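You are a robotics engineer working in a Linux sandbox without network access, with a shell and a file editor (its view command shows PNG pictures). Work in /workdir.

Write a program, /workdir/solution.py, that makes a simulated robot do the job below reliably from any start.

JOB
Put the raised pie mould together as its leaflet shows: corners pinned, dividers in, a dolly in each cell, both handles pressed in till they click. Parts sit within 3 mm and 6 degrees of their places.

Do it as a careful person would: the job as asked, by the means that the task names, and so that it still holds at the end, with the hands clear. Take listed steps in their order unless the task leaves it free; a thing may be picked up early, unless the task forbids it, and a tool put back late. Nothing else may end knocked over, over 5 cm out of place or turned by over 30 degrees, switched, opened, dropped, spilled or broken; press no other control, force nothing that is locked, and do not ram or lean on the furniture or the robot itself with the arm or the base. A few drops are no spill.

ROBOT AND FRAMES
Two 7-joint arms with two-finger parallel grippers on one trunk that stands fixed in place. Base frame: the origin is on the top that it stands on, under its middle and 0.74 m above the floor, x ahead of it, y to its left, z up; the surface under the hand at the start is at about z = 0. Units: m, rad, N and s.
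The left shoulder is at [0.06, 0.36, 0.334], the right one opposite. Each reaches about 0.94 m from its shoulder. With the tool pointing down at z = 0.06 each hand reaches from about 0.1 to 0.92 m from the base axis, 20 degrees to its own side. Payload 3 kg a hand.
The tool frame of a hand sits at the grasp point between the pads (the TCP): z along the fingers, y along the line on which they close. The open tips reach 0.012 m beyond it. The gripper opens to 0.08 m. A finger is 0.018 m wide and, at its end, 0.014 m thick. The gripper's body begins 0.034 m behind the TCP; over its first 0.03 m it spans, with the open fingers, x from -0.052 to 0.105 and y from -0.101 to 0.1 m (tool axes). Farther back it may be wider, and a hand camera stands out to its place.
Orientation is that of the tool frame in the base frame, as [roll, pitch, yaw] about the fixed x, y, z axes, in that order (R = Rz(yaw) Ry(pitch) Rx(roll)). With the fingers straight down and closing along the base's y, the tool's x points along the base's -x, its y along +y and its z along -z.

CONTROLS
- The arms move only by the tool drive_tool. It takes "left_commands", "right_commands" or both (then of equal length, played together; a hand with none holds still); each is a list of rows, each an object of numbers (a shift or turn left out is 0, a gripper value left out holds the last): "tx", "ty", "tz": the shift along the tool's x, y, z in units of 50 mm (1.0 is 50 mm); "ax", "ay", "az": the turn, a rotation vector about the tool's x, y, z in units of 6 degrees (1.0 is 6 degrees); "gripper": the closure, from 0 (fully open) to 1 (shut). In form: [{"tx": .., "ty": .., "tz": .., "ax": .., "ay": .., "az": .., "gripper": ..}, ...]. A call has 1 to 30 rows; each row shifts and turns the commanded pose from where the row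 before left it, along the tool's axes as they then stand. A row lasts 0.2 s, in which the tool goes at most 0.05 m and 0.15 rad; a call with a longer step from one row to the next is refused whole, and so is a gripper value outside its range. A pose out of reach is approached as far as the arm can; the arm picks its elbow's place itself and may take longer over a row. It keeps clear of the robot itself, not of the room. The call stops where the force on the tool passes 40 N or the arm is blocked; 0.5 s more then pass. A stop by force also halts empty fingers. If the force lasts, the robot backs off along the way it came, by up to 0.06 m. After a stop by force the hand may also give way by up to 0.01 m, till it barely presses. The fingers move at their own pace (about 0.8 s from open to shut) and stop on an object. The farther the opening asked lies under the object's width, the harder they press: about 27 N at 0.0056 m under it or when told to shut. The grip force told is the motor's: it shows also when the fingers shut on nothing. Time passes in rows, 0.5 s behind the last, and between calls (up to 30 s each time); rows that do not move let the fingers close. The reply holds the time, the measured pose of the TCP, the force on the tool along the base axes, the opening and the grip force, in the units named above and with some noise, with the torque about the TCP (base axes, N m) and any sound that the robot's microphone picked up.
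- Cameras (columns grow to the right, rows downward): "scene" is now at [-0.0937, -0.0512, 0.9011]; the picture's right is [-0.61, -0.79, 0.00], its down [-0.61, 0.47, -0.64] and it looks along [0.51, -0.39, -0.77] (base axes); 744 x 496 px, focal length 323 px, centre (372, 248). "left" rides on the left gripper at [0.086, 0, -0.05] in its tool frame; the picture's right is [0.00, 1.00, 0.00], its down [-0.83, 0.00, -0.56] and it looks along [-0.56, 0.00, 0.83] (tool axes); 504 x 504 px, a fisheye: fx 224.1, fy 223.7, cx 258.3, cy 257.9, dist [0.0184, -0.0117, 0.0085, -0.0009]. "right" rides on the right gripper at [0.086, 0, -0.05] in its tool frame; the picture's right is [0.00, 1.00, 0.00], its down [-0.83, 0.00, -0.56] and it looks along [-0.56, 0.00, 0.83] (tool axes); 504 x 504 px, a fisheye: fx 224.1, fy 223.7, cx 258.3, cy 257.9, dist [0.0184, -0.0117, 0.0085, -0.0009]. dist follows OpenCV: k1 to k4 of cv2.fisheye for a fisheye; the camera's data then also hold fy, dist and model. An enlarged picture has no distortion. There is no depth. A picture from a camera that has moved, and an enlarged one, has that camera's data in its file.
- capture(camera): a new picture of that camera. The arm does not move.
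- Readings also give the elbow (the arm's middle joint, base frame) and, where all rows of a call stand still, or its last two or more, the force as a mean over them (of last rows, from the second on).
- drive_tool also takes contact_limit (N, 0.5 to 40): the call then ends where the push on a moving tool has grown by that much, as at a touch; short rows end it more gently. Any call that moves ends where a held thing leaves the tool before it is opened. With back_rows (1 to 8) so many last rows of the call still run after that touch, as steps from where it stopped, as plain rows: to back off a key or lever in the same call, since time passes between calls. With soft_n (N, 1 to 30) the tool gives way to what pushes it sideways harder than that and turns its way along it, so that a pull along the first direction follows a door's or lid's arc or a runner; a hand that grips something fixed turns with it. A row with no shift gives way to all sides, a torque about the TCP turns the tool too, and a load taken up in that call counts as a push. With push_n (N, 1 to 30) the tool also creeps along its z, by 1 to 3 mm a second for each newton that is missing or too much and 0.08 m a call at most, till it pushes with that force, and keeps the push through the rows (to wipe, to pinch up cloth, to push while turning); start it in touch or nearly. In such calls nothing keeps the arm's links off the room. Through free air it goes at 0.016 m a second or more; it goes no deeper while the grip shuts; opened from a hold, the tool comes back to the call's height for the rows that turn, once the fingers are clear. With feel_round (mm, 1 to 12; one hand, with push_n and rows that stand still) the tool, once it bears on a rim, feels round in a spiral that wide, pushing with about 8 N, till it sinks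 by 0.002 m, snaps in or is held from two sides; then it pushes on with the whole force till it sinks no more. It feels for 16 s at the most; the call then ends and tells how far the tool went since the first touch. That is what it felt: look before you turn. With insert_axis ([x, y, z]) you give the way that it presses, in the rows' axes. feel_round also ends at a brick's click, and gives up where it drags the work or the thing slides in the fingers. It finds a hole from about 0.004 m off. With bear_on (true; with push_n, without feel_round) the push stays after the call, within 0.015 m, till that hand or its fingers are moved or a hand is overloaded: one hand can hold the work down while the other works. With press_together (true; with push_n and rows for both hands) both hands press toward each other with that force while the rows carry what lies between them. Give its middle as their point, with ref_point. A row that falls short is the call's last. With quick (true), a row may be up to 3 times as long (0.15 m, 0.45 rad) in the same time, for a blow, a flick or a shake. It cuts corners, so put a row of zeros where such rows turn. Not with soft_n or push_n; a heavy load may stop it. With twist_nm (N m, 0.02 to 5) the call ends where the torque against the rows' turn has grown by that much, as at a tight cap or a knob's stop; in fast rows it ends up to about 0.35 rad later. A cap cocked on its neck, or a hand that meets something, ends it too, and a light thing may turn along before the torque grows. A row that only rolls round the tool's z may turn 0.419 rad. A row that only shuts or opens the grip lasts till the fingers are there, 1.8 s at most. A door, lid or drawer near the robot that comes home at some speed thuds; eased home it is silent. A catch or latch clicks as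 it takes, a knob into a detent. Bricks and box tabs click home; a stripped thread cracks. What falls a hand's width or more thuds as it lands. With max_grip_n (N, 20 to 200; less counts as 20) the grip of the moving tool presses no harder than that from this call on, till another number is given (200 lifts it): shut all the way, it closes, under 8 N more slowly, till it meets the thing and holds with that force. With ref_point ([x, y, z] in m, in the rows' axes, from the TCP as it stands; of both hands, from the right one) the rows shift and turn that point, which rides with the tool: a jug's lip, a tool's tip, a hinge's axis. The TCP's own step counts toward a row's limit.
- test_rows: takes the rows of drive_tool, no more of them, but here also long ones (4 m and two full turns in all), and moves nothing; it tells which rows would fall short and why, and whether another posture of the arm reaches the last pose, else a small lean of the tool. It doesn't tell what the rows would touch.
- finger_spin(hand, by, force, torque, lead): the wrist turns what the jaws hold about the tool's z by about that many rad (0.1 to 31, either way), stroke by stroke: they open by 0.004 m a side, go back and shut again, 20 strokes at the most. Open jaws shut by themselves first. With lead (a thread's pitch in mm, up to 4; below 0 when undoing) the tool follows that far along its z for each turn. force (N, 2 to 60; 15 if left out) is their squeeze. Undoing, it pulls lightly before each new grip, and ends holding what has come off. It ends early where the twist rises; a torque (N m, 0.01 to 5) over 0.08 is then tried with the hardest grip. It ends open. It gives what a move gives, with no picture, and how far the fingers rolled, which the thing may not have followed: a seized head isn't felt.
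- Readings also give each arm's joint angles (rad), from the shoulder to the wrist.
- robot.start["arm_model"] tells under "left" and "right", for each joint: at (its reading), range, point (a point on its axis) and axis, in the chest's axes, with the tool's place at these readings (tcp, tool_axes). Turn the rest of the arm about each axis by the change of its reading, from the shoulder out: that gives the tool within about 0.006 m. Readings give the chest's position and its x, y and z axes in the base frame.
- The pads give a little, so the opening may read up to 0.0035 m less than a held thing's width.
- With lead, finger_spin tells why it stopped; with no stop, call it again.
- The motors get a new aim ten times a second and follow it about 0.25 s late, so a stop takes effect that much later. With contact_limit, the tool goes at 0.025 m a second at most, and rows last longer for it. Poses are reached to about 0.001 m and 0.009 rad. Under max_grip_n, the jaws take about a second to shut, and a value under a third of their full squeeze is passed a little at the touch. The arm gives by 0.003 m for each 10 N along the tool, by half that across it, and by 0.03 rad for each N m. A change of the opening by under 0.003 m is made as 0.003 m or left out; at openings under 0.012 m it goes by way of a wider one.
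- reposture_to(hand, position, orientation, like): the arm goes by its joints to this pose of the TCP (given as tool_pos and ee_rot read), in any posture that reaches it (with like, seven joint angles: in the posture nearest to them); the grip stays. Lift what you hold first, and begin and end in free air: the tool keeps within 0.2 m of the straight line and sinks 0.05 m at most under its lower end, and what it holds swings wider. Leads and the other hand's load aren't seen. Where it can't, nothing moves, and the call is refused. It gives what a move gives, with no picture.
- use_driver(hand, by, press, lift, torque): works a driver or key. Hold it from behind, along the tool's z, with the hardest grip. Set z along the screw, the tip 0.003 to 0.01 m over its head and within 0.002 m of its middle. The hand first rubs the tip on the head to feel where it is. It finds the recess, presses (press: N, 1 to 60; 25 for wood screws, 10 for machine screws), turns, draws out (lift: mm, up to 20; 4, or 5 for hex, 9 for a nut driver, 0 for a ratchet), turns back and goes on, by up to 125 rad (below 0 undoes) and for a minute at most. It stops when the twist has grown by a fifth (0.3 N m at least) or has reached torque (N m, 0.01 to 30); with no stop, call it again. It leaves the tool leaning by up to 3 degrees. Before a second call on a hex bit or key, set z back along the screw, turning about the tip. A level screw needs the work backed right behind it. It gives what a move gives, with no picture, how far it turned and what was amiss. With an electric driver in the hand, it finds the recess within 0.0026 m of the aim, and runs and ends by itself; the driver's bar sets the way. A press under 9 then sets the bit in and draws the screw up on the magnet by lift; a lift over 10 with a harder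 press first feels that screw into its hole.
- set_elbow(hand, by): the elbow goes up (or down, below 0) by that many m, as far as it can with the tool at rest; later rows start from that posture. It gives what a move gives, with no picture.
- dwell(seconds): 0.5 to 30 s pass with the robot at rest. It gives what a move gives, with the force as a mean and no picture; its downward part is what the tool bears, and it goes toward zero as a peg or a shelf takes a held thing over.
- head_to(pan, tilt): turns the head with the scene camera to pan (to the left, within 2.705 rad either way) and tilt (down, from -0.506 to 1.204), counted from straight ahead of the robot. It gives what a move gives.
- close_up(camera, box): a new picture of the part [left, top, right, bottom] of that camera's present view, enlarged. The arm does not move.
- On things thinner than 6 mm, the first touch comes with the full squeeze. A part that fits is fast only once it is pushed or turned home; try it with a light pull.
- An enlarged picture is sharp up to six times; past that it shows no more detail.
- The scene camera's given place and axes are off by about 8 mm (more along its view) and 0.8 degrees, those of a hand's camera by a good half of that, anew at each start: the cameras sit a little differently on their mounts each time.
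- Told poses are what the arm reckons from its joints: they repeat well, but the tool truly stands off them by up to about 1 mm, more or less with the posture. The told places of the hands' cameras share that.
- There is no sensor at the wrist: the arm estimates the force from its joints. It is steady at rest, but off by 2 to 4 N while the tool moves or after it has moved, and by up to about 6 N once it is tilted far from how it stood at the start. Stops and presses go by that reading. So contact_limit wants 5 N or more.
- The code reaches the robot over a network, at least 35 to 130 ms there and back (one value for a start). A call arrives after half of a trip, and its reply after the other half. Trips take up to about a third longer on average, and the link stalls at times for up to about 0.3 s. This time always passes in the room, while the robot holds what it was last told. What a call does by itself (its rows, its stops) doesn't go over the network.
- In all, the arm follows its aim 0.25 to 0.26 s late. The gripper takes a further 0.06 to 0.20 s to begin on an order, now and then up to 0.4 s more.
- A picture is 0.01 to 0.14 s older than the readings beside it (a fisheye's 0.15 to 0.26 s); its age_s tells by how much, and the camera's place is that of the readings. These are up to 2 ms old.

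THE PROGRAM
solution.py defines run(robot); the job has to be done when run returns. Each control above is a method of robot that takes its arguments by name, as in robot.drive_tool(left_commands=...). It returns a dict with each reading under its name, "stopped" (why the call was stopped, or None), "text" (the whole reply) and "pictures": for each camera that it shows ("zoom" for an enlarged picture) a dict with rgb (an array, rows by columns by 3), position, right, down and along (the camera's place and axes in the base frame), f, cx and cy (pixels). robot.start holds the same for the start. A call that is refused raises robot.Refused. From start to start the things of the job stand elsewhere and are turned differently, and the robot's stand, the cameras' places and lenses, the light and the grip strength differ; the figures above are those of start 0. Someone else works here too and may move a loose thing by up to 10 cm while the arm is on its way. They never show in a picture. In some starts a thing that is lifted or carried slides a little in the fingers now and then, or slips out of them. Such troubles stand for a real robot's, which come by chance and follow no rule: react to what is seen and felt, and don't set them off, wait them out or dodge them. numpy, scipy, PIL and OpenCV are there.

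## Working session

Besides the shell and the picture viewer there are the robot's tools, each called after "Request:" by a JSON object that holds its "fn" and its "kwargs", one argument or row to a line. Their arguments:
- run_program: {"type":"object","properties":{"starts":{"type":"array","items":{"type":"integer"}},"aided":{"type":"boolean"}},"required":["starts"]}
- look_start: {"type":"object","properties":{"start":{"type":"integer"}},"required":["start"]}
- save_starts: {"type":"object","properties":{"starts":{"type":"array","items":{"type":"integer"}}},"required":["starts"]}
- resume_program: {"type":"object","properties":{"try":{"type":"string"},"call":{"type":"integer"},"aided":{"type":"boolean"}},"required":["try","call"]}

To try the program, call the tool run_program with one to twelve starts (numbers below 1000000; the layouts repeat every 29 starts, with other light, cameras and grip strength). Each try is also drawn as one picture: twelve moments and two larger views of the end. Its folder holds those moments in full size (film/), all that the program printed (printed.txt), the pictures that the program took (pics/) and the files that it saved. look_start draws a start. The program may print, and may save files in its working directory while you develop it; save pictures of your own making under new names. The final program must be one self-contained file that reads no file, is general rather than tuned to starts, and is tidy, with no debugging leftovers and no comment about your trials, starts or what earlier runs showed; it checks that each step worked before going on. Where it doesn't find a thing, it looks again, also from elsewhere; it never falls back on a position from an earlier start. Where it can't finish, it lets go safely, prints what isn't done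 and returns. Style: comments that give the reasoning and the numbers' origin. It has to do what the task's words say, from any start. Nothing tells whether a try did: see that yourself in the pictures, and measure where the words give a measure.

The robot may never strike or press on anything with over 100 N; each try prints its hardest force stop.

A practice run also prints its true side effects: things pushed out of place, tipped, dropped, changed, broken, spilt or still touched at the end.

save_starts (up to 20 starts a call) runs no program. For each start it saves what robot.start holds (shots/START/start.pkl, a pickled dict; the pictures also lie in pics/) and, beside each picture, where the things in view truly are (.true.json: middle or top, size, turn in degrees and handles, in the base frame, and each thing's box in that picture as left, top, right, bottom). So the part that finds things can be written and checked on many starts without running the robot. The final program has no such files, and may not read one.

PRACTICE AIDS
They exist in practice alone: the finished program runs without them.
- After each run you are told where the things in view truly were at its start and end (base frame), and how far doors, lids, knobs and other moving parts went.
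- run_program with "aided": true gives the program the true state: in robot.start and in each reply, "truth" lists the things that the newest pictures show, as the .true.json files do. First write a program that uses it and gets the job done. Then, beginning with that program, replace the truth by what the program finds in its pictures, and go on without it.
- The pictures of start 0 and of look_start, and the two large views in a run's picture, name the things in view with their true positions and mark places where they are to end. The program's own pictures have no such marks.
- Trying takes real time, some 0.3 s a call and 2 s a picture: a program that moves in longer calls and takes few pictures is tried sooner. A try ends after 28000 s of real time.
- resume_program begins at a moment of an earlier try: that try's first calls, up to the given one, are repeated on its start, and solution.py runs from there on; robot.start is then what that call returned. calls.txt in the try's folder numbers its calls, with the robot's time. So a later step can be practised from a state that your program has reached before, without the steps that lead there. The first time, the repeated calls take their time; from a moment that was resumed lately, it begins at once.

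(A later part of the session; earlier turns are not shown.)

View /workdir/view/a.png

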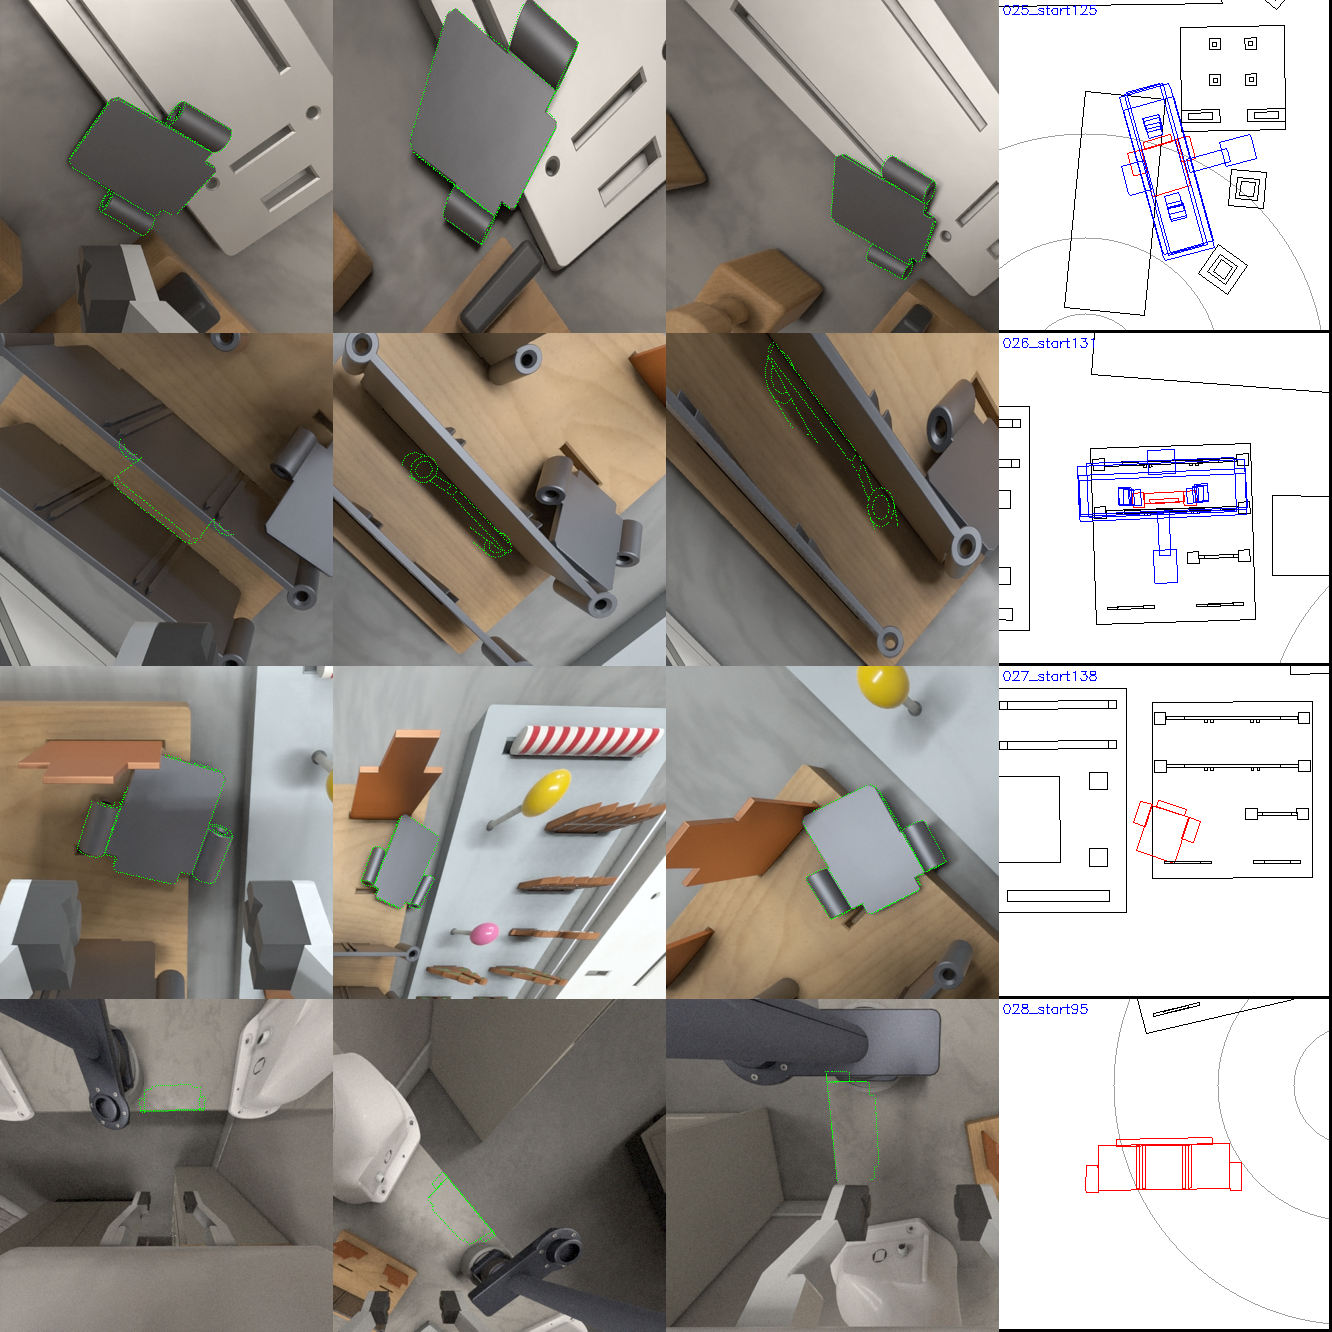

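```bash
cd /workdir && python tools/build.py dev && wc -l src/*.py solution.py && cat src/a_head.py src/b_shape.py src/c_parts.py
```

```text
   107 src/a_head.py
   110 src/b_shape.py
   246 src/c_parts.py
   149 src/d_view.py
   308 src/e_scene.py
   153 src/e_stray.py
   196 src/f_arm.py
   368 src/g_plan.py
   143 src/h_robot.py
   538 src/i_job.py
  2347 solution.py
  4665 total
"""Put the raised pie mould together in the order of its leaflet.

The hand camera finds and measures every thing by fitting its drawn edges to the
pictures.  A small planner picks a grasp and an arm posture for each part, because the
kit lies close to the arm's own foot and to a wall.  Lengths are in metres, except in
the drawings of the parts, which are in millimetres.
"""
import collections
import contextlib
import copy
import functools
import itertools
import re

import cv2
import numpy as np
from scipy.linalg import eigvalsh
from scipy.ndimage import gaussian_filter, map_coordinates, maximum_filter1d
from scipy.spatial import ConvexHull
from scipy.spatial.distance import cdist
from scipy.spatial.transform import Rotation

MM = 0.001
PI = np.pi
X, Y, Z = np.eye(3)
RNG = np.random.default_rng(0)


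class Trouble(Exception):
    """A step did not work; the text says what was seen or felt."""


# ----------------------------------------------------------------------------- poses

def pose(shift=(0, 0, 0), turn=(0, 0, 0)):
    """4 x 4 pose from a shift and a rotation vector."""
    T = np.eye(4)
    T[:3, :3] = cv2.Rodrigues(np.array(turn, float))[0]
    T[:3, 3] = shift
    return T


def flat(x=0.0, y=0.0, z=0.0, yaw=0.0):
    return pose((x, y, z), (0, 0, yaw))


def moved(x):
    return pose(x[:3], x[3:6])


def inv(T):
    out = np.eye(4)
    out[:3, :3] = T[:3, :3].T
    out[:3, 3] = -T[:3, :3].T @ T[:3, 3]
    return out


def apply(T, points):
    return points @ T[:3, :3].T + T[:3, 3]


def raised(T, by):
    return flat(z=by) @ T


def turn_of(T):
    return Rotation.from_matrix(T[:3, :3]).as_rotvec()


def yaw_of(T):
    return np.arctan2(T[1, 0], T[0, 0])


def tilt_of(T):
    return np.arccos(np.clip(T[2, 2], -1, 1))


def upright(T, height=0.0):
    """The pose without its tilt; the point at that height on its axis stays put."""
    return flat(*(T @ flat(z=height))[:3, 3], yaw_of(T)) @ flat(z=-height)


def on_table(T):
    return flat(*T[:2, 3], 0, yaw_of(T))


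def norm(v):
    return np.sqrt((np.asarray(v) ** 2).sum(-1))


def unit(v):
    return v / np.maximum(norm(v), 1e-12)[..., None]


def apart(A, B):
    return norm(A[:3, 3] - B[:3, 3])


def wrap(angle, period=2 * PI):
    return (angle + period / 2) % period - period / 2


def hand_down(yaw, lean=0.0):
    """Tool pointing down with its camera side heading to yaw; lean > 0 lifts the camera."""
    return flat(yaw=yaw) @ pose(turn=(PI, 0, 0)) @ pose(turn=(0, lean, 0))


# ---------------------------------------------------------------------------- shapes

class Shape:
    """A drawing of a thing: edges for the camera, convex solids for hiding and hitting."""

    STEP = 0.6  # mm between edge points; pictures thin them out to a few pixels

    def __init__(self):
        self.points = np.zeros((0, 3))
        self.along = np.zeros((0, 3))
        self.radius = np.zeros(0)  # not 0: the point lies on the axis of a rounded edge
        self.solids = []
        self.boxes = []

    def add(self, points, along, radius=0.0):
        self.points = np.vstack([self.points, points * MM])
        self.along = np.vstack([self.along, unit(along) + 0 * points])
        self.radius = np.r_[self.radius, np.full(len(points), radius * MM)]

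    def line(self, a, b, radius=0.0):
        a, b = np.array(a, float), np.array(b, float)
        n = int(norm(b - a) / self.STEP + 0.43)
        t = (np.arange(1, n - 1) + 0.5) / n
        for r in ((radius, -radius) if radius else (0,)):
            self.add(a + t[:, None] * (b - a), b - a, r)

    def loop(self, corners):
        for a, b in zip(corners, corners[1:] + corners[:1]):
            self.line(a, b)

    def frame(self, x, y, z, half_x, half_y):
        self.loop([(x + i * half_x, y + j * half_y, z)
                   for i, j in ((1, 1), (-1, 1), (-1, -1), (1, -1))])

    def ring(self, x, y, z, r):
        a = np.linspace(0, 2 * PI, int(2 * PI * r / self.STEP), endpoint=False)
        c, s = np.cos(a), np.sin(a)
        self.add(np.c_[x + r * c, y + r * s, z + 0 * a], np.c_[-s, c, 0 * a])

    def solid(self, corners):
        corners = np.array(corners, float) * MM
        self.solids.append(np.unique(ConvexHull(corners).equations.round(7), axis=0))
        self.boxes.append((corners.min(0), corners.max(0)))

    def block(self, xs, ys, zs):
        self.solid(list(itertools.product(xs, ys, zs)))

    def plate(self, half_outline, thickness):
        """Edges of a plate in the x-z plane, from the right half of its outline."""
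        outline = half_outline + [(-x, z) for x, z in half_outline[::-1]]
        for y in (-thickness / 2, thickness / 2):
            self.loop([(x, y, z) for x, z in outline])
        for x, z in outline:
            self.line((x, -thickness / 2, z), (x, thickness / 2, z))

    def slab(self, half_outline, thickness):
        self.solid([(i * x, j * thickness / 2, z)
                    for x, z in half_outline for i in (-1, 1) for j in (-1, 1)])

    def turned(self, x, profile):
        """A convex body of revolution about an upright axis, from its (radius, z) rims."""
        a = np.linspace(0, 2 * PI, 20, endpoint=False)
        for r, z in profile:
            self.ring(x, 0, z, r)
        for (r0, z0), (r1, z1) in zip(profile, profile[1:]):
            if r0 == r1:
                self.line((x, 0, z0), (x, 0, z1), r0)
        self.solid(np.vstack([np.c_[x + r * np.cos(a), r * np.sin(a), z + 0 * a]
                              for r, z in profile]))

    def rounded(self, half_x, half_y, z0, z1, r):
        """A box whose edges are rounded with radius r: only its outline shows."""
        core = np.array(list(itertools.product((r - half_x, half_x - r),
                                               (r - half_y, half_y - r), (z0 + r, z1 - r))))
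        for a, b in itertools.combinations(core, 2):
            if np.count_nonzero(a != b) == 1:
                self.line(a, b, r)
        ball = unit(np.array([d for d in itertools.product((0, 1, 2), repeat=3) if any(d)]))
        self.solid(np.vstack([c + r * ball * np.sign(c - core.mean(0)) for c in core]))

    def bounds(self):
        return np.min(self.boxes, (0, 1)), np.max(self.boxes, (0, 1))

    def corners(self):
        return np.array(list(itertools.product(*zip(*self.bounds()))))

    def middle(self):
        return np.mean(self.bounds(), 0)

    def edges_from(self, eye):
        """The edge points; those of a rounded edge lie where the eye's rays graze it."""
        return self.points + self.radius[:, None] * unit(np.cross(self.along, self.points - eye))

    def hides(self, eye, points, grow):
        """Which lines from the eye to the points (own frame) pass through the solids."""
        hidden = np.zeros(len(points), bool)
        low, high = self.bounds() if self.solids else np.zeros((2, 3))
        beside = norm(np.cross(unit(points - eye), (low + high) / 2 - eye))
        if np.all(beside > norm(high - low) / 2):
            return hidden
        for planes in self.solids:
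            start = planes[:, :3] @ eye + planes[:, 3] - grow
            rate = (points - eye) @ planes[:, :3].T
            t = -start / np.where(abs(rate) < 1e-12, 1e-12, rate)
            enter = np.where(rate <= -1e-12, t, 0).max(1, initial=0)
            leave = np.where(rate > -1e-12, t, 1).min(1, initial=1)
            hidden |= enter < leave
        return hidden



# -------------------------------------------------------------------------- drawings
# Sizes in mm, measured on the kit.  Each origin is the middle of the thing's underside.

def draw_board(half_x, half_y, height):
    s = Shape()
    s.block((-half_x, half_x), (-half_y, half_y), (0, height))
    for k in (-1, 1):  # the corners are rounded, so the lines stop short of them
        s.line((5 - half_x, k * half_y, height), (half_x - 5, k * half_y, height))
        s.line((k * half_x, 5 - half_y, height), (k * half_x, half_y - 5, height))
    return s


def draw_base():
    s = draw_board(135.7, 49.85, 14)
    for k in (-1, 1):
        s.frame(0, k * 32, 14, 61.3, 3.3)
        s.frame(k * 90, 0, 14, 3.3, 19.3)
        s.frame(k * 120, 0, 14, 5.3, 16.3)
        s.ring(k * 90, 32, 14, 4.1)
        s.ring(k * 90, -32, 14, 4.1)
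    return s


def draw_rack():
    s = draw_board(100, 110, 18)
    for k in (-1, 1):
        s.frame(0, 60 + k * 30, 18, 60.5, 2.4)
        s.frame(k * 56, -30, 18, 18.5, 2.4)
        s.frame(k * 56, -90, 18, 30.4, 2.1)
    return s


def draw_block():
    s = draw_board(65, 65, 32)
    for k in (-1, 1):
        s.ring(k * 22.4, -2, 32, 2.9)
        s.ring(k * 22.4, 43, 32, 2.9)
        s.frame(k * 41, -47, 32, 15.5, 4.6)
    return s


def draw_wall(outline, knuckle_x, knuckle_z):
    s = Shape()
    s.plate(outline, 3.9)
    s.slab(outline[:3], 3.9)
    s.slab(outline[3:], 3.9)
    for x in (-knuckle_x, knuckle_x):
        s.turned(x, [(7.25, z) for z in knuckle_z])
        s.ring(x, 0, knuckle_z[1], 4.5)  # the funnel that takes the pin
    return s


def draw_short_wall():
    outline = [(16.5, 0), (18, 1.5), (18, 8), (24.8, 8), (23.75, 64.7), (20.95, 68)]
    return draw_wall(outline, 32, (8, 36.2))


def draw_long_wall():
    s = draw_wall([(58.5, 0), (60, 1.5), (60, 8), (79, 8), (82.2, 11.2), (82.2, 68)],
                  90, (37, 68))
    for x in (-32.7, -25.3, 25.3, 32.7):  # ribs for the dividers, on the -y face only
        s.block((x - 1.7, x + 1.7), (-5, -2), (8, 65))
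        for side in (-1.7, 1.7):
            s.line((x + side, -5, 8), (x + side, -5, 63))
    return s


def draw_divider():
    s = Shape()
    outline = [(27.9, 0), (29.5, 1.6), (29.5, 56), (16, 56), (12.9, 78)]
    s.plate(outline, 2.9)
    s.slab(outline[:3], 2.9)
    s.slab(outline[3:], 2.9)
    return s


def draw_pin():
    s = Shape()
    s.turned(0, [(1.0, 0), (2.5, 2), (2.5, 67)])
    s.turned(0, [(7, 67), (7, 81), (5, 83)])
    return s


def draw_dolly():
    s = Shape()
    s.rounded(22.2, 22.2, 0.6, 51, 4.3)
    s.turned(0, [(8.85, 51), (8.85, 65.7)])
    s.turned(0, [(8.85, 65.7), (13.4, 71), (13.4, 83.7), (8.1, 89.5)])
    return s


def draw_handle():
    s = Shape()
    s.rounded(23.9, 7.9, 8, 38, 3.5)
    tab = [(13.5, 0), (15, 1.5), (15, 8)]
    s.plate(tab, 8)
    s.slab(tab, 8)
    return s


def draw_leaflet():
    """From the middle of its lower edge; the sheet leans back on a wedge."""
    s = Shape()
    s.solid([(x, y, z) for x in (-210, 210) for y, z in ((0, 0), (190, 0), (190, 268), (0, 2))])
    s.line((-210, 0, 2), (210, 0, 2))
    for x in (-210, 210):
        s.line((x, 0, 2), (x, 95, 135))
    return s


def draw_tray():
    """The other kit's tray beside the rack, with boxes round the sweets that stand in it."""
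    s = draw_board(140, 85, 18)
    s.block((-127, -113), (-64, 64), (18, 34))
    s.block((-78, 30), (-2, 77), (18, 80))
    for lolly, tree in (-72, 69), (24, 119):
        s.block((lolly - 11, lolly + 11), (-61, -39), (18, 74))
        s.block((tree - 5, tree + 5), (-73, 73), (18, 50))
        s.block((tree - 5, tree + 5), (-63, 63), (50, 98))
    return s


def draw_finger():
    """In the tool's frame, with its pad's face at y = 0."""
    s = Shape()
    s.block((-8.9, 8.9), (0, 14.3), (-5.2, 10.3))
    slant = np.linspace((8.9, 8.15, 15.5, -5.2), (10, 18.1, 26.6, -24), 3)
    for ends in (slant[:2], slant[1:]):
        s.solid([(k * x, y, z) for k in (-1, 1) for x, *ys, z in ends for y in ys])
    s.block((-10, 10), (11, 27), (-40, -25))
    return s


def draw_hand_edges(gap):
    """What the hand's camera sees of the palm and of the fingers at that opening."""
    s = Shape()
    s.line((16.2, -80, -35.15), (16.2, 80, -35.15))
    edges = [((8.5, 1, 9.5), (8.5, 14, 9.5)), ((8.5, 1, -5.7), (8.5, 9.5, -5.7)),
             ((-8.5, 1, -5.9), (-8.5, 8.5, -5.9)), ((8.5, 8.3, -5.7), (-8.5, 8.1, -5.9)),
             ((8.5, 9.4, -5), (8.5, 9.3, 10)), ((8.5, 14.5, -5), (8.5, 14.35, 9)),
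             ((8.5, 7.5, -5.2), (10, 18.3, -24)), ((8.5, 15.25, -5.2), (10, 26.2, -24)),
             ((-8.5, 7.15, -5.2), (-9.7, 14.8, -18.4))]
    for ends, side in itertools.product(np.array(edges) + (0, gap / MM / 2, 0), (-1, 1)):
        s.line(*ends * (1, side, 1))
    return s


def draw_palm():
    s = Shape()
    s.slab([(10, -34), (16.2, -35.2), (21, -38), (21, -46)], 208)
    for half, zs in ((25, (-65, -46)), (32, (-118, -65))):
        s.block((-half, half), (-104, 104), zs)
    s.block((-52, -24), (-17, 17), (-83, -45))     # plug
    s.block((-32, 32), (-92, 92), (-158, -118))    # cable and wrist buttons
    return s


def draw_camera():
    s = Shape()
    s.block((74, 113), (-14, 14), (-86, -49))
    s.block((28, 80), (-7, 7), (-105, -70))        # bracket
    return s


BASE, RACK, BLOCK, TRAY = draw_base(), draw_rack(), draw_block(), draw_tray()
LEAFLET, LEAFLET_SLOPE = draw_leaflet(), np.arctan2(266, 190)
FINGER, PALM, CAMERA = draw_finger(), draw_palm(), draw_camera()


# A way to take a part.  floor: height on the part down to which the fingertips go; the deeper,
# the farther a part can slide before it is lost.  width: between the pads.  heading: of the
# tool's x in degrees, None for any.  shift: along that heading.  slant: of the line on which
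# the fingers close; with it, the tips go 4 mm beyond the floor.
Hold = collections.namedtuple("Hold", "floor width heading shift slant cost", defaults=(0,) * 4)


class Kind:
    """A sort of part.

    turns:  in how many turns about the upright it fits its place; None for any
    gates:  heights above its place at which it has to meet a slot, a hole or a groove
    wobble: by how many mrad it may turn in a slot, about its own x, y and z
    places: (x, y, z, yaw in degrees) on the base, from the leaflet's plan
    sunk:   how deep it stands in its place, so that no finger can hold it below that
    """

    def __init__(self, name, shape, holds, turns, gates, wobble, places, sunk=0):
        self.name, self.shape, self.holds, self.turns = name, shape, holds, turns
        self.gates, self.sunk = np.array(gates) * MM, sunk * MM
        self.play = (1.3, 1.3, 0.7, *wobble)
        self.places = [in_mm(*place) for place in places]


def in_mm(x, y, z, yaw=0):
    return flat(x * MM, y * MM, z * MM, np.radians(yaw))


SHORT = Kind("short wall", draw_short_wall(),
             [Hold(42, 4), Hold(48, 4), Hold(42, 47.3, 90, cost=3)], turns=2, gates=[8],
             wobble=(30, 3, 15), places=[(90, 0, 6, 90), (-90, 0, 6, 90)])
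LONG = Kind("long wall", draw_long_wall(),
            [Hold(42, 4), Hold(48, 4), Hold(42, 4, 0, 45), Hold(42, 4, 0, -45)], turns=1,
            gates=[32, 8], wobble=(30, 2, 8), places=[(0, 32, 6, 0), (0, -32, 6, 180)])
PIN = Kind("pin", draw_pin(), [Hold(60, 14, None)], turns=None, gates=[67], wobble=(25, 25, 0),
           places=[(x, y, 7) for x in (90, -90) for y in (32, -32)], sunk=67)
DIVIDER = Kind("divider", draw_divider(),
               [Hold(51, 3), Hold(60, 3), Hold(40, 59, 90, cost=5)], turns=2, gates=[60],
               wobble=(30, 3, 12), places=[(29, 0, 14, 90), (-29, 0, 14, 90)])
# The knob's two cones face each other at 0.72 rad: held so, the hand fits into a corner.
DOLLY = Kind("dolly", draw_dolly(),
             [Hold(63, 27, None), Hold(71, 27, None),
              Hold(78, 28, None, 0, 0.72), Hold(78, 28, None, 0, -0.72)], turns=4, gates=[78],
             wobble=(3, 3, 30), places=[(0, 0, 14), (59, 0, 14), (-59, 0, 14)])
# Beside the short wall there is room only for fingers that hold a handle by its ends.
HANDLE = Kind("handle", draw_handle(),
              [Hold(12, 48, 90), Hold(17, 48, 90), Hold(22, 48, 90), Hold(24, 48, 90, 4),
               Hold(24, 48, 90, -4), Hold(12, 16), Hold(20, 16)], turns=2, gates=[8],
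              wobble=(5, 3, 25), places=[(120, 0, 6, 90), (-120, 0, 6, 90)])
ORDER = (SHORT, LONG, PIN, DIVIDER, DOLLY, HANDLE)

# Where a part can be pinched once it has fallen, or when it is passed from hand to hand:
# (range of x, either side; range of z; its axis along which the fingers close; its width there).
PINCHES = {
    SHORT: [((0, 0), (48, 60), X, 48), ((0, 14), (34, 34), Z, 68), ((36, 38), (22, 22), Z, 28),
            ((0, 10), (50, 58), Y, 4), ((0, 8), (12, 18), Y, 4)],
    LONG: [((0, 54), (34, 34), Z, 68), ((72, 78), (38, 38), Z, 60), ((94, 96), (52, 53), Z, 31),
           ((0, 66), (50, 58), Y, 4), ((60, 70), (18, 24), Y, 4)],
    PIN: [((0, 0), (72, 77), Y, 14), ((0, 0), (16, 54), Y, 5)],
    DIVIDER: [((0, 0), (8, 50), X, 59), ((27, 30), (28, 28), Z, 56), ((0, 4), (60, 68), Y, 3),
              ((0, 18), (11, 45), Y, 3)],
    DOLLY: [((0, 0), (75, 79), Y, 27), ((0, 0), (75, 79), X, 27),
            ((0, 0), (12, 40), Y, 44), ((0, 0), (12, 40), X, 44)],
    HANDLE: [((0, 0), (16, 30), X, 48), ((0, 8), (19, 19), Z, 38), ((0, 15), (16, 30), Y, 16)],
}

# The slots and holes of the two wooden holders in which the kit stands.
IN_RACK = ([(LONG, in_mm(0, y, 10)) for y in (30, 90)]
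           + [(SHORT, in_mm(x, -30, 10)) for x in (-56, 56)]
           + [(DIVIDER, in_mm(x, -90, 9)) for x in (-56, 56)])
IN_BLOCK = ([(PIN, in_mm(x, y, 6)) for x in (-22.4, 22.4) for y in (-2, 43)]
            + [(HANDLE, in_mm(x, -47, 24)) for x in (-41, 41)])

TABLE = Shape()
TABLE.block((-2000, 2000), (-2000, 2000), (-100, 0))
```

```bash
cd /workdir && cat src/d_view.py src/e_scene.py
```

```text
# -------------------------------------------------------------------------- pictures

class View:
    """One picture, the pose of its camera and the (shape, pose) pairs of the hand in it."""

    def __init__(self, picture, camera, hand=()):
        self.data, self.camera, self.hand = picture, camera, list(hand)
        self.rgb = np.asarray(picture["rgb"])
        # Ratios of brightness do not depend on the light; the 12 keeps grain in the dark low.
        self.log = np.log(self.rgb.astype(np.float32) + 12)
        self.fisheye = picture.get("model") == "fisheye"

    def pixels(self, P):
        """Pixel places of points given in the camera's frame."""
        d = self.data
        if self.fisheye:
            r = np.hypot(P[..., 0], P[..., 1]) + 1e-12
            angle = np.arctan2(r, P[..., 2])
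            scale = angle * np.polyval([*d["dist"][::-1], 1], np.minimum(angle, 1.6) ** 2) / r
        else:
            scale = 1 / np.maximum(P[..., 2], 1e-6)
        centre = [d["cx"] - 0.5, d["cy"] - 0.5]  # arrays count from a pixel's middle
        return P[..., :2] * scale[..., None] * [d["f"], d.get("fy", d["f"])] + centre

    def shows(self, uv, rim=4):
        size = np.array(self.rgb.shape[1::-1])
        inside = np.all((uv > rim) & (uv < size - 1 - rim), -1)
        if self.fisheye:  # the lens draws a disc of 254 px radius
            inside &= norm(uv - [self.data["cx"], self.data["cy"]]) < 252 - rim
        return inside


def seen_edges(view, shape, T, screens):
    """Edge points of a shape (T: shape to camera) that the view shows, 3 px or more apart."""
    eye = inv(T)[:3, 3]
    points = shape.edges_from(eye)
    uv = view.pixels(apply(T, points))
    run = view.pixels(apply(T, points + shape.along * Shape.STEP * MM)) - uv
    length = np.minimum(norm(run), 3) * view.shows(uv)
    keep = np.flatnonzero(np.diff(np.floor(np.cumsum(length) / 3), prepend=0))
    keep = keep[~shape.hides(eye, points[keep], -0.1 * MM)]
    for screen, S in screens:
        keep = keep[~screen.hides(inv(S)[:3, 3], apply(inv(S) @ T, points[keep]), 0.7 * MM)]
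    return points[keep], uv[keep], unit(run[keep])


def edge_strength(view, uv, run, reach, taps):
    """Contrast across the drawn edges, from -reach to +reach pixels off them."""
    pitch = reach / (taps // 2)
    blur = max(0.6, 0.6 * float(np.median(pitch)))
    image = cv2.GaussianBlur(view.log, (0, 0), blur)
    steps = (np.arange(taps + 2) - taps // 2 - 1) * pitch[:, None]
    across = uv[:, None] + steps[..., None] * (run[:, None, ::-1] * [-1, 1])
    profile = 0
    for side in (-1.5, 0, 1.5):
        at = (across + side * run[:, None]).astype(np.float32)
        profile = profile + cv2.remap(image, at, None, cv2.INTER_CUBIC,
                                      borderMode=cv2.BORDER_REPLICATE) / 3
    slope = norm(profile[:, 2:] - profile[:, :-2]) / (2 * pitch[:, None])
    return slope * np.hypot(blur, 0.8)


class Fit:
    """Fits numbers x (0 = as expected) so that drawn edges fall on edges in the pictures.

    Each sight is (view, shape, place, screens): place(x) is the shape's pose in the camera's
    frame, screens are the (shape, pose) pairs that may hide it.  spread says how far each
    number may be off.  support is the share of the drawn edges that were found, in the
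    direction where it is least: a thing that has slid along its long edges keeps those.
    """

    TAPS = 41
    FAINT = 0.035  # contrast at which an edge counts half; grain and wood stay below it

    def __init__(self, sights, spread):
        self.sights = sights
        self.spread = np.array(spread, float)
        self.x = np.zeros(len(spread))
        self.support, self.doubt, self.evidence, self.count = 0.0, 0.0, 0.0, 0
        width = 1.0
        while width > 0.02 and self.search(width) > 6:
            width *= 0.4
        for _ in range(3):
            self.settle()

    def gather(self, width):
        """Per edge point: pixels moved per unit of x, reach in pixels, contrasts, direction."""
        out = []
        for view, shape, place, screens in self.sights:
            points, uv, run = seen_edges(view, shape, place(self.x), screens)
            if len(points):
                normal = run[:, ::-1] * [-1, 1]
                J = np.stack([((view.pixels(apply(place(self.x + d), points)) - uv) * normal).sum(1)
                              for d in 1e-6 * np.eye(len(self.x))], 1) / 1e-6
                reach = np.clip(2.5 * width * norm(J * self.spread), 5, 150)
                out.append((J, reach, edge_strength(view, uv, run, reach, self.TAPS), run))
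        return [np.concatenate(column) for column in zip(*out)] if out else None

    def search(self, width):
        """Try many x at once and take the best; returns the reach in pixels that it had."""
        data = self.gather(width)
        if data is None:
            return 0
        # The few edges across a thin plate get as much say as the many along it.
        run = data[3]
        say = np.cumsum((run @ np.linalg.inv(run.T @ run + 8 * np.eye(2)) * run).sum(1))
        J, reach, contrast, _ = (a[np.searchsorted(say, np.linspace(0, say[-1], 400))] for a in data)
        half = self.TAPS // 2
        crest = contrast / (maximum_filter1d(contrast, 5, axis=1) + 1e-9)
        merit = crest ** 2 * contrast ** 2 / (contrast ** 2 + (2 * self.FAINT) ** 2)
        merit[:, [0, -1]] = merit.mean(1, keepdims=True)
        best, cloud = np.zeros((1, len(self.x))), width * self.spread
        for count in (3000, 1500, 700, 400):
            tries = best[RNG.integers(len(best), size=count)]
            tries = np.vstack([best, tries + RNG.normal(size=tries.shape) * cloud])
            tap = np.clip(np.rint(tries @ (J.T * half / reach)).astype(int) + half, 0, 2 * half)
            score = merit[np.arange(len(J)), tap].mean(1)
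            score -= 0.003 * (((self.x + tries) / self.spread) ** 2).sum(1)
            best, cloud = tries[np.argsort(-score)[:24]], cloud * 0.4
        self.x = self.x + best[0]
        return np.percentile(reach, 75)

    def settle(self):
        """Least squares on the nearest crests of contrast, to a fraction of a pixel."""
        data = self.gather(0)
        if data is None:
            return
        J, reach, contrast, run = data
        left, mid, right = contrast[:, :-2], contrast[:, 1:-1], contrast[:, 2:]
        merit = ((mid > left) & (mid >= right)) * mid ** 2 / (mid ** 2 + self.FAINT ** 2)
        tap = np.arange(1, self.TAPS - 1) - self.TAPS // 2
        tap = tap + np.clip((right - left) / np.maximum(2 * (2 * mid - left - right), 1e-9), -1, 1)
        where = tap * reach[:, None] / (self.TAPS // 2)
        rows, step = np.arange(len(J)), 0 * self.x
        prior = 3 / self.spread ** 2  # neighbours on an edge err alike: three count as one
        for gate in (2.0, 1.5, 1.0, 1.0):
            off = where - (J @ step)[:, None]
            near = merit * np.exp(-0.5 * (off / gate) ** 2)
            pick = near.argmax(1)
            weight = near[rows, pick]
            H = (J.T * weight) @ J + np.diag(prior)
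            step = np.linalg.solve(H, (J.T * weight) @ where[rows, pick] - prior * self.x)
        self.x = self.x + step
        found = (merit * mid)[rows, pick] / (contrast.max(1) + 1e-9)
        found *= np.exp(-0.5 * (off[rows, pick] / 0.7) ** 2)
        drawn = run.T @ run + np.eye(2)
        self.support = eigvalsh((run.T * found) @ run, drawn)[0]
        self.doubt = eigvalsh((run.T * (1 - found)) @ run, drawn)[1]
        self.evidence, self.count = (found - 0.3).sum(), len(J)  # chance finds 0.3 of the edges

# ----------------------------------------------------------------------------- scene

# A fit's support is 0.5 to 0.7 where the thing is, and 0.2 to 0.35 where it is not.
SURE, LIKELY = 0.45, 0.37
UNSEEN = -1.0


class Thing:
    """A shape at a pose.  It moves with its holder: the rack, block, base or hand."""

    def __init__(self, name, shape, T=np.eye(4), holder=None, kind=None):
        self.name, self.shape, self.kind = name, shape, kind
        self.width = None    # between the pads, while it is held
        self.taken = None    # its pose in the hand as the fingers shut, or after a slide
        self.lost = False    # a part whose pose is only where it was last known to be
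        self.astray = False  # a part that stands neither on the table nor down in a slot
        self.home = False    # seen or felt to be down in its place
        self.clicked = False
        self.put(T, holder)

    def put(self, T, holder):
        self.holder = holder
        self.local = inv(pose_of(holder)) @ T

    @property
    def pose(self):
        return pose_of(self.holder) @ self.local

    def corners(self):
        return apply(self.pose, self.shape.corners())


def pose_of(holder):
    return holder.pose if holder else np.eye(4)


class TopView:
    """The table from above, on a grid, at any height; made from several pictures."""

    CELL = 0.003
    XS, YS = np.arange(-0.1, 0.8, CELL), np.arange(-1.0, 0.7, CELL)

    def __init__(self, views, load=None):
        self.views = views
        self.clear = np.ones(views[0].rgb.shape[:2], np.uint8)
        if load:  # a part in the hand covers the same pixels in every picture
            uv = views[-1].pixels(apply(inv(views[-1].camera) @ load.pose, load.shape.points))
            cv2.fillConvexPoly(self.clear, cv2.convexHull(uv.astype(np.int32)), 0)
            self.clear = cv2.erode(self.clear, np.ones((21, 21)))
        self.layers = {}

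    def layer(self, cue, z):
        """A cue at height z (mm), as a mean in which the nearest cameras count most."""
        if (cue, z) not in self.layers:
            grid = np.stack(np.meshgrid(self.XS, self.YS, z * MM, indexing="ij"), -1)[:, :, 0]
            total, weights = 0, 1.0
            for view in self.views:
                P = apply(inv(view.camera), grid)
                uv = view.pixels(P).astype(np.float32)
                # Most of a picture is grey table: its median takes out light and colour cast.
                grey = np.median(view.log[40:300, 100:400], (0, 1))
                image = cv2.remap(view.log, uv, None, cv2.INTER_LINEAR) - grey
                weight = view.shows(uv, 6) * cv2.remap(self.clear, uv, None, 0) / norm(P) ** 5
                total, weights = total + weight * getattr(self, cue)(image), weights + weight
            self.layers[cue, z] = gaussian_filter(total / weights, 0.7)
        return self.layers[cue, z]

    @staticmethod
    def wood(image):
        return np.clip((image[..., 0] - image[..., 2] - 0.15) / 0.3, 0, 1)

    @staticmethod
    def light(image):
        return np.clip(image.mean(2), -0.6, 0.6)

    @staticmethod
    def edge(image):
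        """+1 on an edge along x, -1 on one along y: twice its heading, as a complex number."""
        gx, gy = np.gradient(image, axis=(0, 1))
        doubled = ((gy - 1j * gx) ** 2).mean(2)
        return doubled / (abs(doubled) + 0.04 ** 2)

    def scan(self, probes, yaws, allowed):
        """Yield score and pose where a pattern of (cue, weight, z, points) probes fits best."""
        best = np.full(allowed.shape, -9, np.float32)
        heading = np.zeros(allowed.shape)
        pad, (rows, columns) = 90, allowed.shape
        for yaw in yaws:
            score = np.zeros_like(best)
            for cue, weight, z, points in probes:
                spin = np.exp(-2j * yaw) if cue == "edge" else 1
                field = (self.layer(cue, z) * spin).real * weight / len(points)
                field = np.pad(field.astype(np.float32), pad)
                cells = points * MM @ flat(yaw=yaw)[:2, :2].T / self.CELL
                for i, j in np.rint(cells).astype(int) + pad:
                    score += field[i:i + rows, j:j + columns]
            heading[score > best] = yaw
            best = np.maximum(best, score)
        best[~allowed] = -9
        while best.max() > 0:
            i, j = np.unravel_index(best.argmax(), best.shape)
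            yield best[i, j], flat(self.XS[i], self.YS[j], 0, heading[i, j])
            best[max(i - 5, 0):i + 6, max(j - 5, 0):j + 6] = -9

    def table_side(self):
        """y of the table's right edge: the one long line along x beyond the arm's foot."""
        score = self.layer("edge", 0).real[(self.XS > 0.08) & (self.XS < 0.6)].mean(0)
        score[self.YS > FOOT[1, 3] - 0.15] = 0
        note('side', self.YS[score.argmax()].round(3), score.max().round(2))
        return self.YS[score.argmax()] if score.max() > 0.25 else None

    def nearest(self, T):
        return sorted(self.views, key=lambda view: apart(view.camera, T))[:2]

    def inside(self, T, low, high):
        grid = np.stack(np.meshgrid(self.XS, self.YS, 0, indexing="ij"), -1)[:, :, 0]
        P = apply(inv(T), grid)
        return np.all((P > low) & (P < high), -1)


def rim(half_x, half_y, count):
    """Points round a rectangle."""
    t = np.linspace(-1, 1, count, endpoint=False)
    one = np.ones(count)
    return np.c_[np.r_[t, one, -t, -one] * half_x, np.r_[-one, t, one, -t] * half_y]


def level_edges(items, z, weights):
    """Probes for the edges at height z (mm) that run along x and along y."""
    points = np.vstack([apply(T, shape.points) for shape, T in items]) / MM
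    along = np.vstack([shape.along @ T[:3, :3].T for shape, T in items])
    found = [points[(abs(points[:, 2] - z) < 1) & (abs(along[:, k]) > 0.9), :2] for k in (0, 1)]
    return [("edge", sign * weight, z, spots[::len(spots) // 40 + 1])
            for sign, weight, spots in zip((1, -1), weights, found) if weight and len(spots)]


def pattern(shape, riders):
    """How to search the top view for a shape: its probes and the headings to try."""
    if shape is LEAFLET:  # its white margin against the darker table; it faces the robot
        probes = [("light", sign, 3, np.c_[np.linspace(-200, 200, 16), np.full(16, 2 + 6 * sign)])
                  for sign in (1, -1)]
        for z, sign in itertools.product((25, 50, 85), (1, -1)):
            x, y = 210 - 6 * sign, z / np.tan(LEAFLET_SLOPE)
            probes.append(("light", sign / 3, z, np.array([(x, y), (-x, y)])))
        return probes, np.arange(-0.4, 0.4, 0.02) - PI / 2
    if shape is DOLLY.shape:  # wood within its knob and body, none round them
        rings = ((0.5, 85, 6), (0.3, 50, 16), (0.2, 3, 16), (-0.3, 85, 26), (-0.4, 50, 30),
                 (-0.3, 3, 30))
        return [("wood", w, z, rim(r, r, 3)) for w, z, r in rings], np.arange(0, PI / 2, 0.13)
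    if shape is TRAY:  # it lies square to the table
        return level_edges([(shape, np.eye(4))], 18, (0.7, 0.7)), np.arange(-0.3, 0.3, 0.02)
    x, y, z = np.rint(shape.bounds()[1] / MM)
    items = [(shape, np.eye(4))] + [(part.shape, part.local) for part in riders]
    wall_tops = level_edges(items, z + 60, (0.5, 0))
    if shape is BASE:
        return level_edges(items[:1], z, (0.7, 0.7)) + wall_tops, np.arange(0, 2 * PI, 0.04)
    probes = [("wood", 0.6, z, rim(x - 6, y - 6, 5)), ("wood", 0.4, z, rim(0.57 * x, 0.57 * y, 2)),
              ("wood", -0.5, z, rim(x + 6, y + 6, 4)), ("wood", -0.5, 3, rim(x + 6, y + 6, 4))]
    for part in riders:  # black handles and brass heads tell the block's front from its back
        if part.kind in (HANDLE, PIN):
            weight, height = (-0.2, 50) if part.kind is HANDLE else (0.03, 85)
            probes.append(("wood", weight, height, part.local[None, :2, 3] / MM))
    return probes + level_edges(items[:1], z, (0.15, 0.15)) + wall_tops, np.arange(0, 2 * PI, 0.05)


class Scene:
    """What is known of the table."""

    def __init__(self):
        self.things = []
        self.base, self.rack, self.block = map(Thing, ("base", "rack", "block"), (BASE, RACK, BLOCK))
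        self.side = UNSEEN  # y of the table's right edge; the room's wall stands just beyond it
        self.back = 1.0   # x of the wall behind the table
        self.left = 0.8   # y from which on the other kit lies
        self.first_views = []

    def riders(self, holder):
        return [thing for thing in self.things if thing.holder is holder]

    def present(self):
        return [thing for thing in self.things if not thing.lost]

    def ground(self, spots):
        """Height of what a fallen part would lie on at each of the spots."""
        height = np.zeros(len(spots))
        tops = [(thing, thing.shape.boxes[0][1]) for thing in self.things
                if thing.shape in (BASE, RACK, BLOCK, TRAY)]
        if not self.loose(LONG):  # the rim of the mould
            tops.append((self.base, np.array([92, 34, 74]) * MM))
        for holder, corner in tops:
            height[np.all(abs(apply(inv(holder.pose), spots))[:, :2] < corner[:2], 1)] = corner[2]
        return height

    def imagine(self):
        """A copy of the scene in which things can be moved about, and each thing's twin in it."""
        later, twin = copy.copy(self), {thing: copy.copy(thing) for thing in self.things}
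        later.things, later.base = list(twin.values()), twin[self.base]
        for thing in later.things:
            thing.holder = twin.get(thing.holder, thing.holder)
        return later, twin

    def loose(self, kind):
        return [part for part in self.things if part.kind is kind and part.holder is not self.base]

    def open_places(self, kind):
        """Empty places on the base, the farthest from the arm's foot first."""
        taken = [part.local for part in self.riders(self.base) if part.kind is kind]
        places = [T for T in kind.places if all(apart(T, other) > 0.02 for other in taken)]
        return sorted(places, key=lambda T: -apart(self.base.pose @ T, FOOT))

    def screens(self, view, member):
        """What may hide a thing in a picture."""
        return view.hand + [(other.shape, inv(view.camera) @ other.pose)
                            for other in self.present() if other is not member]

    def seats(self, part):
        """(holder, pose on it) of the empty slots and holes in the wood that take such a part."""
        return [(holder, T) for holder, slots in ((self.rack, IN_RACK), (self.block, IN_BLOCK))
                for kind, T in slots if kind is part.kind
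                and all(apart(rider.local, T) > 0.01 for rider in self.riders(holder))]

    def lose(self, part):
        part.put(part.pose, None)
        part.lost, part.home = True, False

    def settle(self, part, T):
        """Note where a lost part was seen: in a slot or its place, on its feet, or astray."""
        part.put(T, None)
        part.lost = part.astray = False
        if tilt_of(T) < 0.12:
            for holder, seat in self.seats(part) + [(self.base, P) for P in self.open_places(part.kind)]:
                off = inv(holder.pose @ seat) @ T
                askew = wrap(yaw_of(off), 2 * PI / part.kind.turns) if part.kind.turns else 0
                if norm(off[:3, 3]) < 0.005 and abs(askew) < 0.12:
                    return part.put(holder.pose @ seat, holder)
            if part.kind in (DOLLY, HANDLE) and T[2, 3] < 0.004:
                return part.put(on_table(T), None)
        part.astray = True

    def measure(self, thing, views, spread, pivot=None, alone=False, starts=None):
        """Fit a thing's pose.  spread: (x, y, z in mm, turns in mrad) in the pivot's frame.

        The search is random and may catch a wrong edge, so the best of some starts counts.
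        """
        pivot = thing.pose if pivot is None else pivot
        members, fits = [thing] + ([] if alone else self.riders(thing)), []
        for start in starts or [np.eye(4)] * 2:
            sights = []
            for view, member in itertools.product(views, members):
                A, B = inv(view.camera) @ pivot @ start, inv(pivot) @ member.pose
                sights.append((view, member.shape, lambda x, A=A, B=B: A @ moved(x) @ B,
                               self.screens(view, member)))
            fits.append(Fit(sights, np.maximum(spread, 1e-3) * 0.001))
            fits[-1].pose = pivot @ start @ moved(fits[-1].x) @ inv(pivot) @ thing.pose
        fit = max(fits, key=lambda fit: fit.support - fit.doubt)
        note('   fit', thing.name, 'held' * (type(thing.holder).__name__ == 'Arm') + 'alone' * alone, (np.r_[(inv(pivot) @ fit.pose @ inv(thing.pose) @ pivot)[:3, 3], turn_of(inv(pivot) @ fit.pose @ inv(thing.pose) @ pivot)] * 1000).round(1), 'sup %.2f %.2f n %d' % (fit.support, 1 - fit.doubt, fit.count))
        return fit

    def measure_freely(self, part, views, guesses, far=2):
        """Fit a part that may be some mm off in any way from one of some guesses."""
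        fits, before, size = [], part.pose, np.ptp(part.shape.corners(), axis=0)
        swing = 2 * far / np.sqrt(norm(size) ** 2 - size ** 2) * (1, 1, bool(part.kind.turns))
        # Only the ribs tell one face of a long wall from the other.
        for T, yaw in itertools.product(guesses, (0, PI * (part.kind is LONG))):
            part.put(T @ flat(yaw=yaw), part.holder)
            for _ in range(2):
                fit = self.measure(part, views, (far, far, far, *swing),
                                   part.pose @ pose(part.shape.middle()), starts=[np.eye(4)])
                part.put(fit.pose, part.holder)
            fits.append(fit)
        part.put(before, part.holder)
        return max(fits, key=lambda fit: fit.evidence)

    def measure_on_table(self, thing, views, far=3, alone=False):
        """Fit a thing that may have slid on the table by some mm."""
        swing = 0.7 * far / abs(thing.shape.corners()[:, :2]).max()  # as far at its ends
        # Most of a dolly's edges are round and fit at any heading: try its body at several.
        headings = np.arange(-2, 3) * PI / 10 if thing.kind is DOLLY else (0, 0)
        return self.measure(thing, views, (far, far, 0.7, 2, 2, swing),
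                            flat(*thing.corners().mean(0)[:2]), alone,
                            [flat(yaw=yaw) for yaw in headings])

    def find(self, thing, top, known):
        """Put a thing where the top view shows it; False if it is nowhere to be seen.

        A thing that is known already is sought round its last place and heading.
        """
        probes, yaws = pattern(thing.shape, self.riders(thing))
        before, allowed = thing.pose, top.inside(np.eye(4), -2, (2, self.left + 0.2, 2))
        if known:
            allowed &= top.inside(on_table(before), -0.16, 0.16)
            yaws = yaws if thing.kind else yaws[abs(wrap(yaws - yaw_of(before))) < 1.2]
        for other in self.present():
            if other is not thing and not other.holder:
                low, high = other.shape.bounds()
                allowed &= ~top.inside(other.pose, low - 0.018, high + 0.018)
        best = 0, None
        for score, T in itertools.islice(top.scan(probes, yaws, allowed), 5):
            thing.put(T, None)
            fit = self.measure_on_table(thing, top.nearest(T), 4)
            note('      score %.2f' % score)
            likely = fit.support > LIKELY or thing.shape is LEAFLET  # that is drawn only roughly
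            if likely and score + fit.support > max(best[0], 1.05):
                best = score + fit.support, on_table(fit.pose)
        thing.put(best[1] if best[0] else before, None)
        note('find', thing.name, best[0], thing.pose[:2, 3], np.degrees(yaw_of(thing.pose)))
        return best[0] > 0
```

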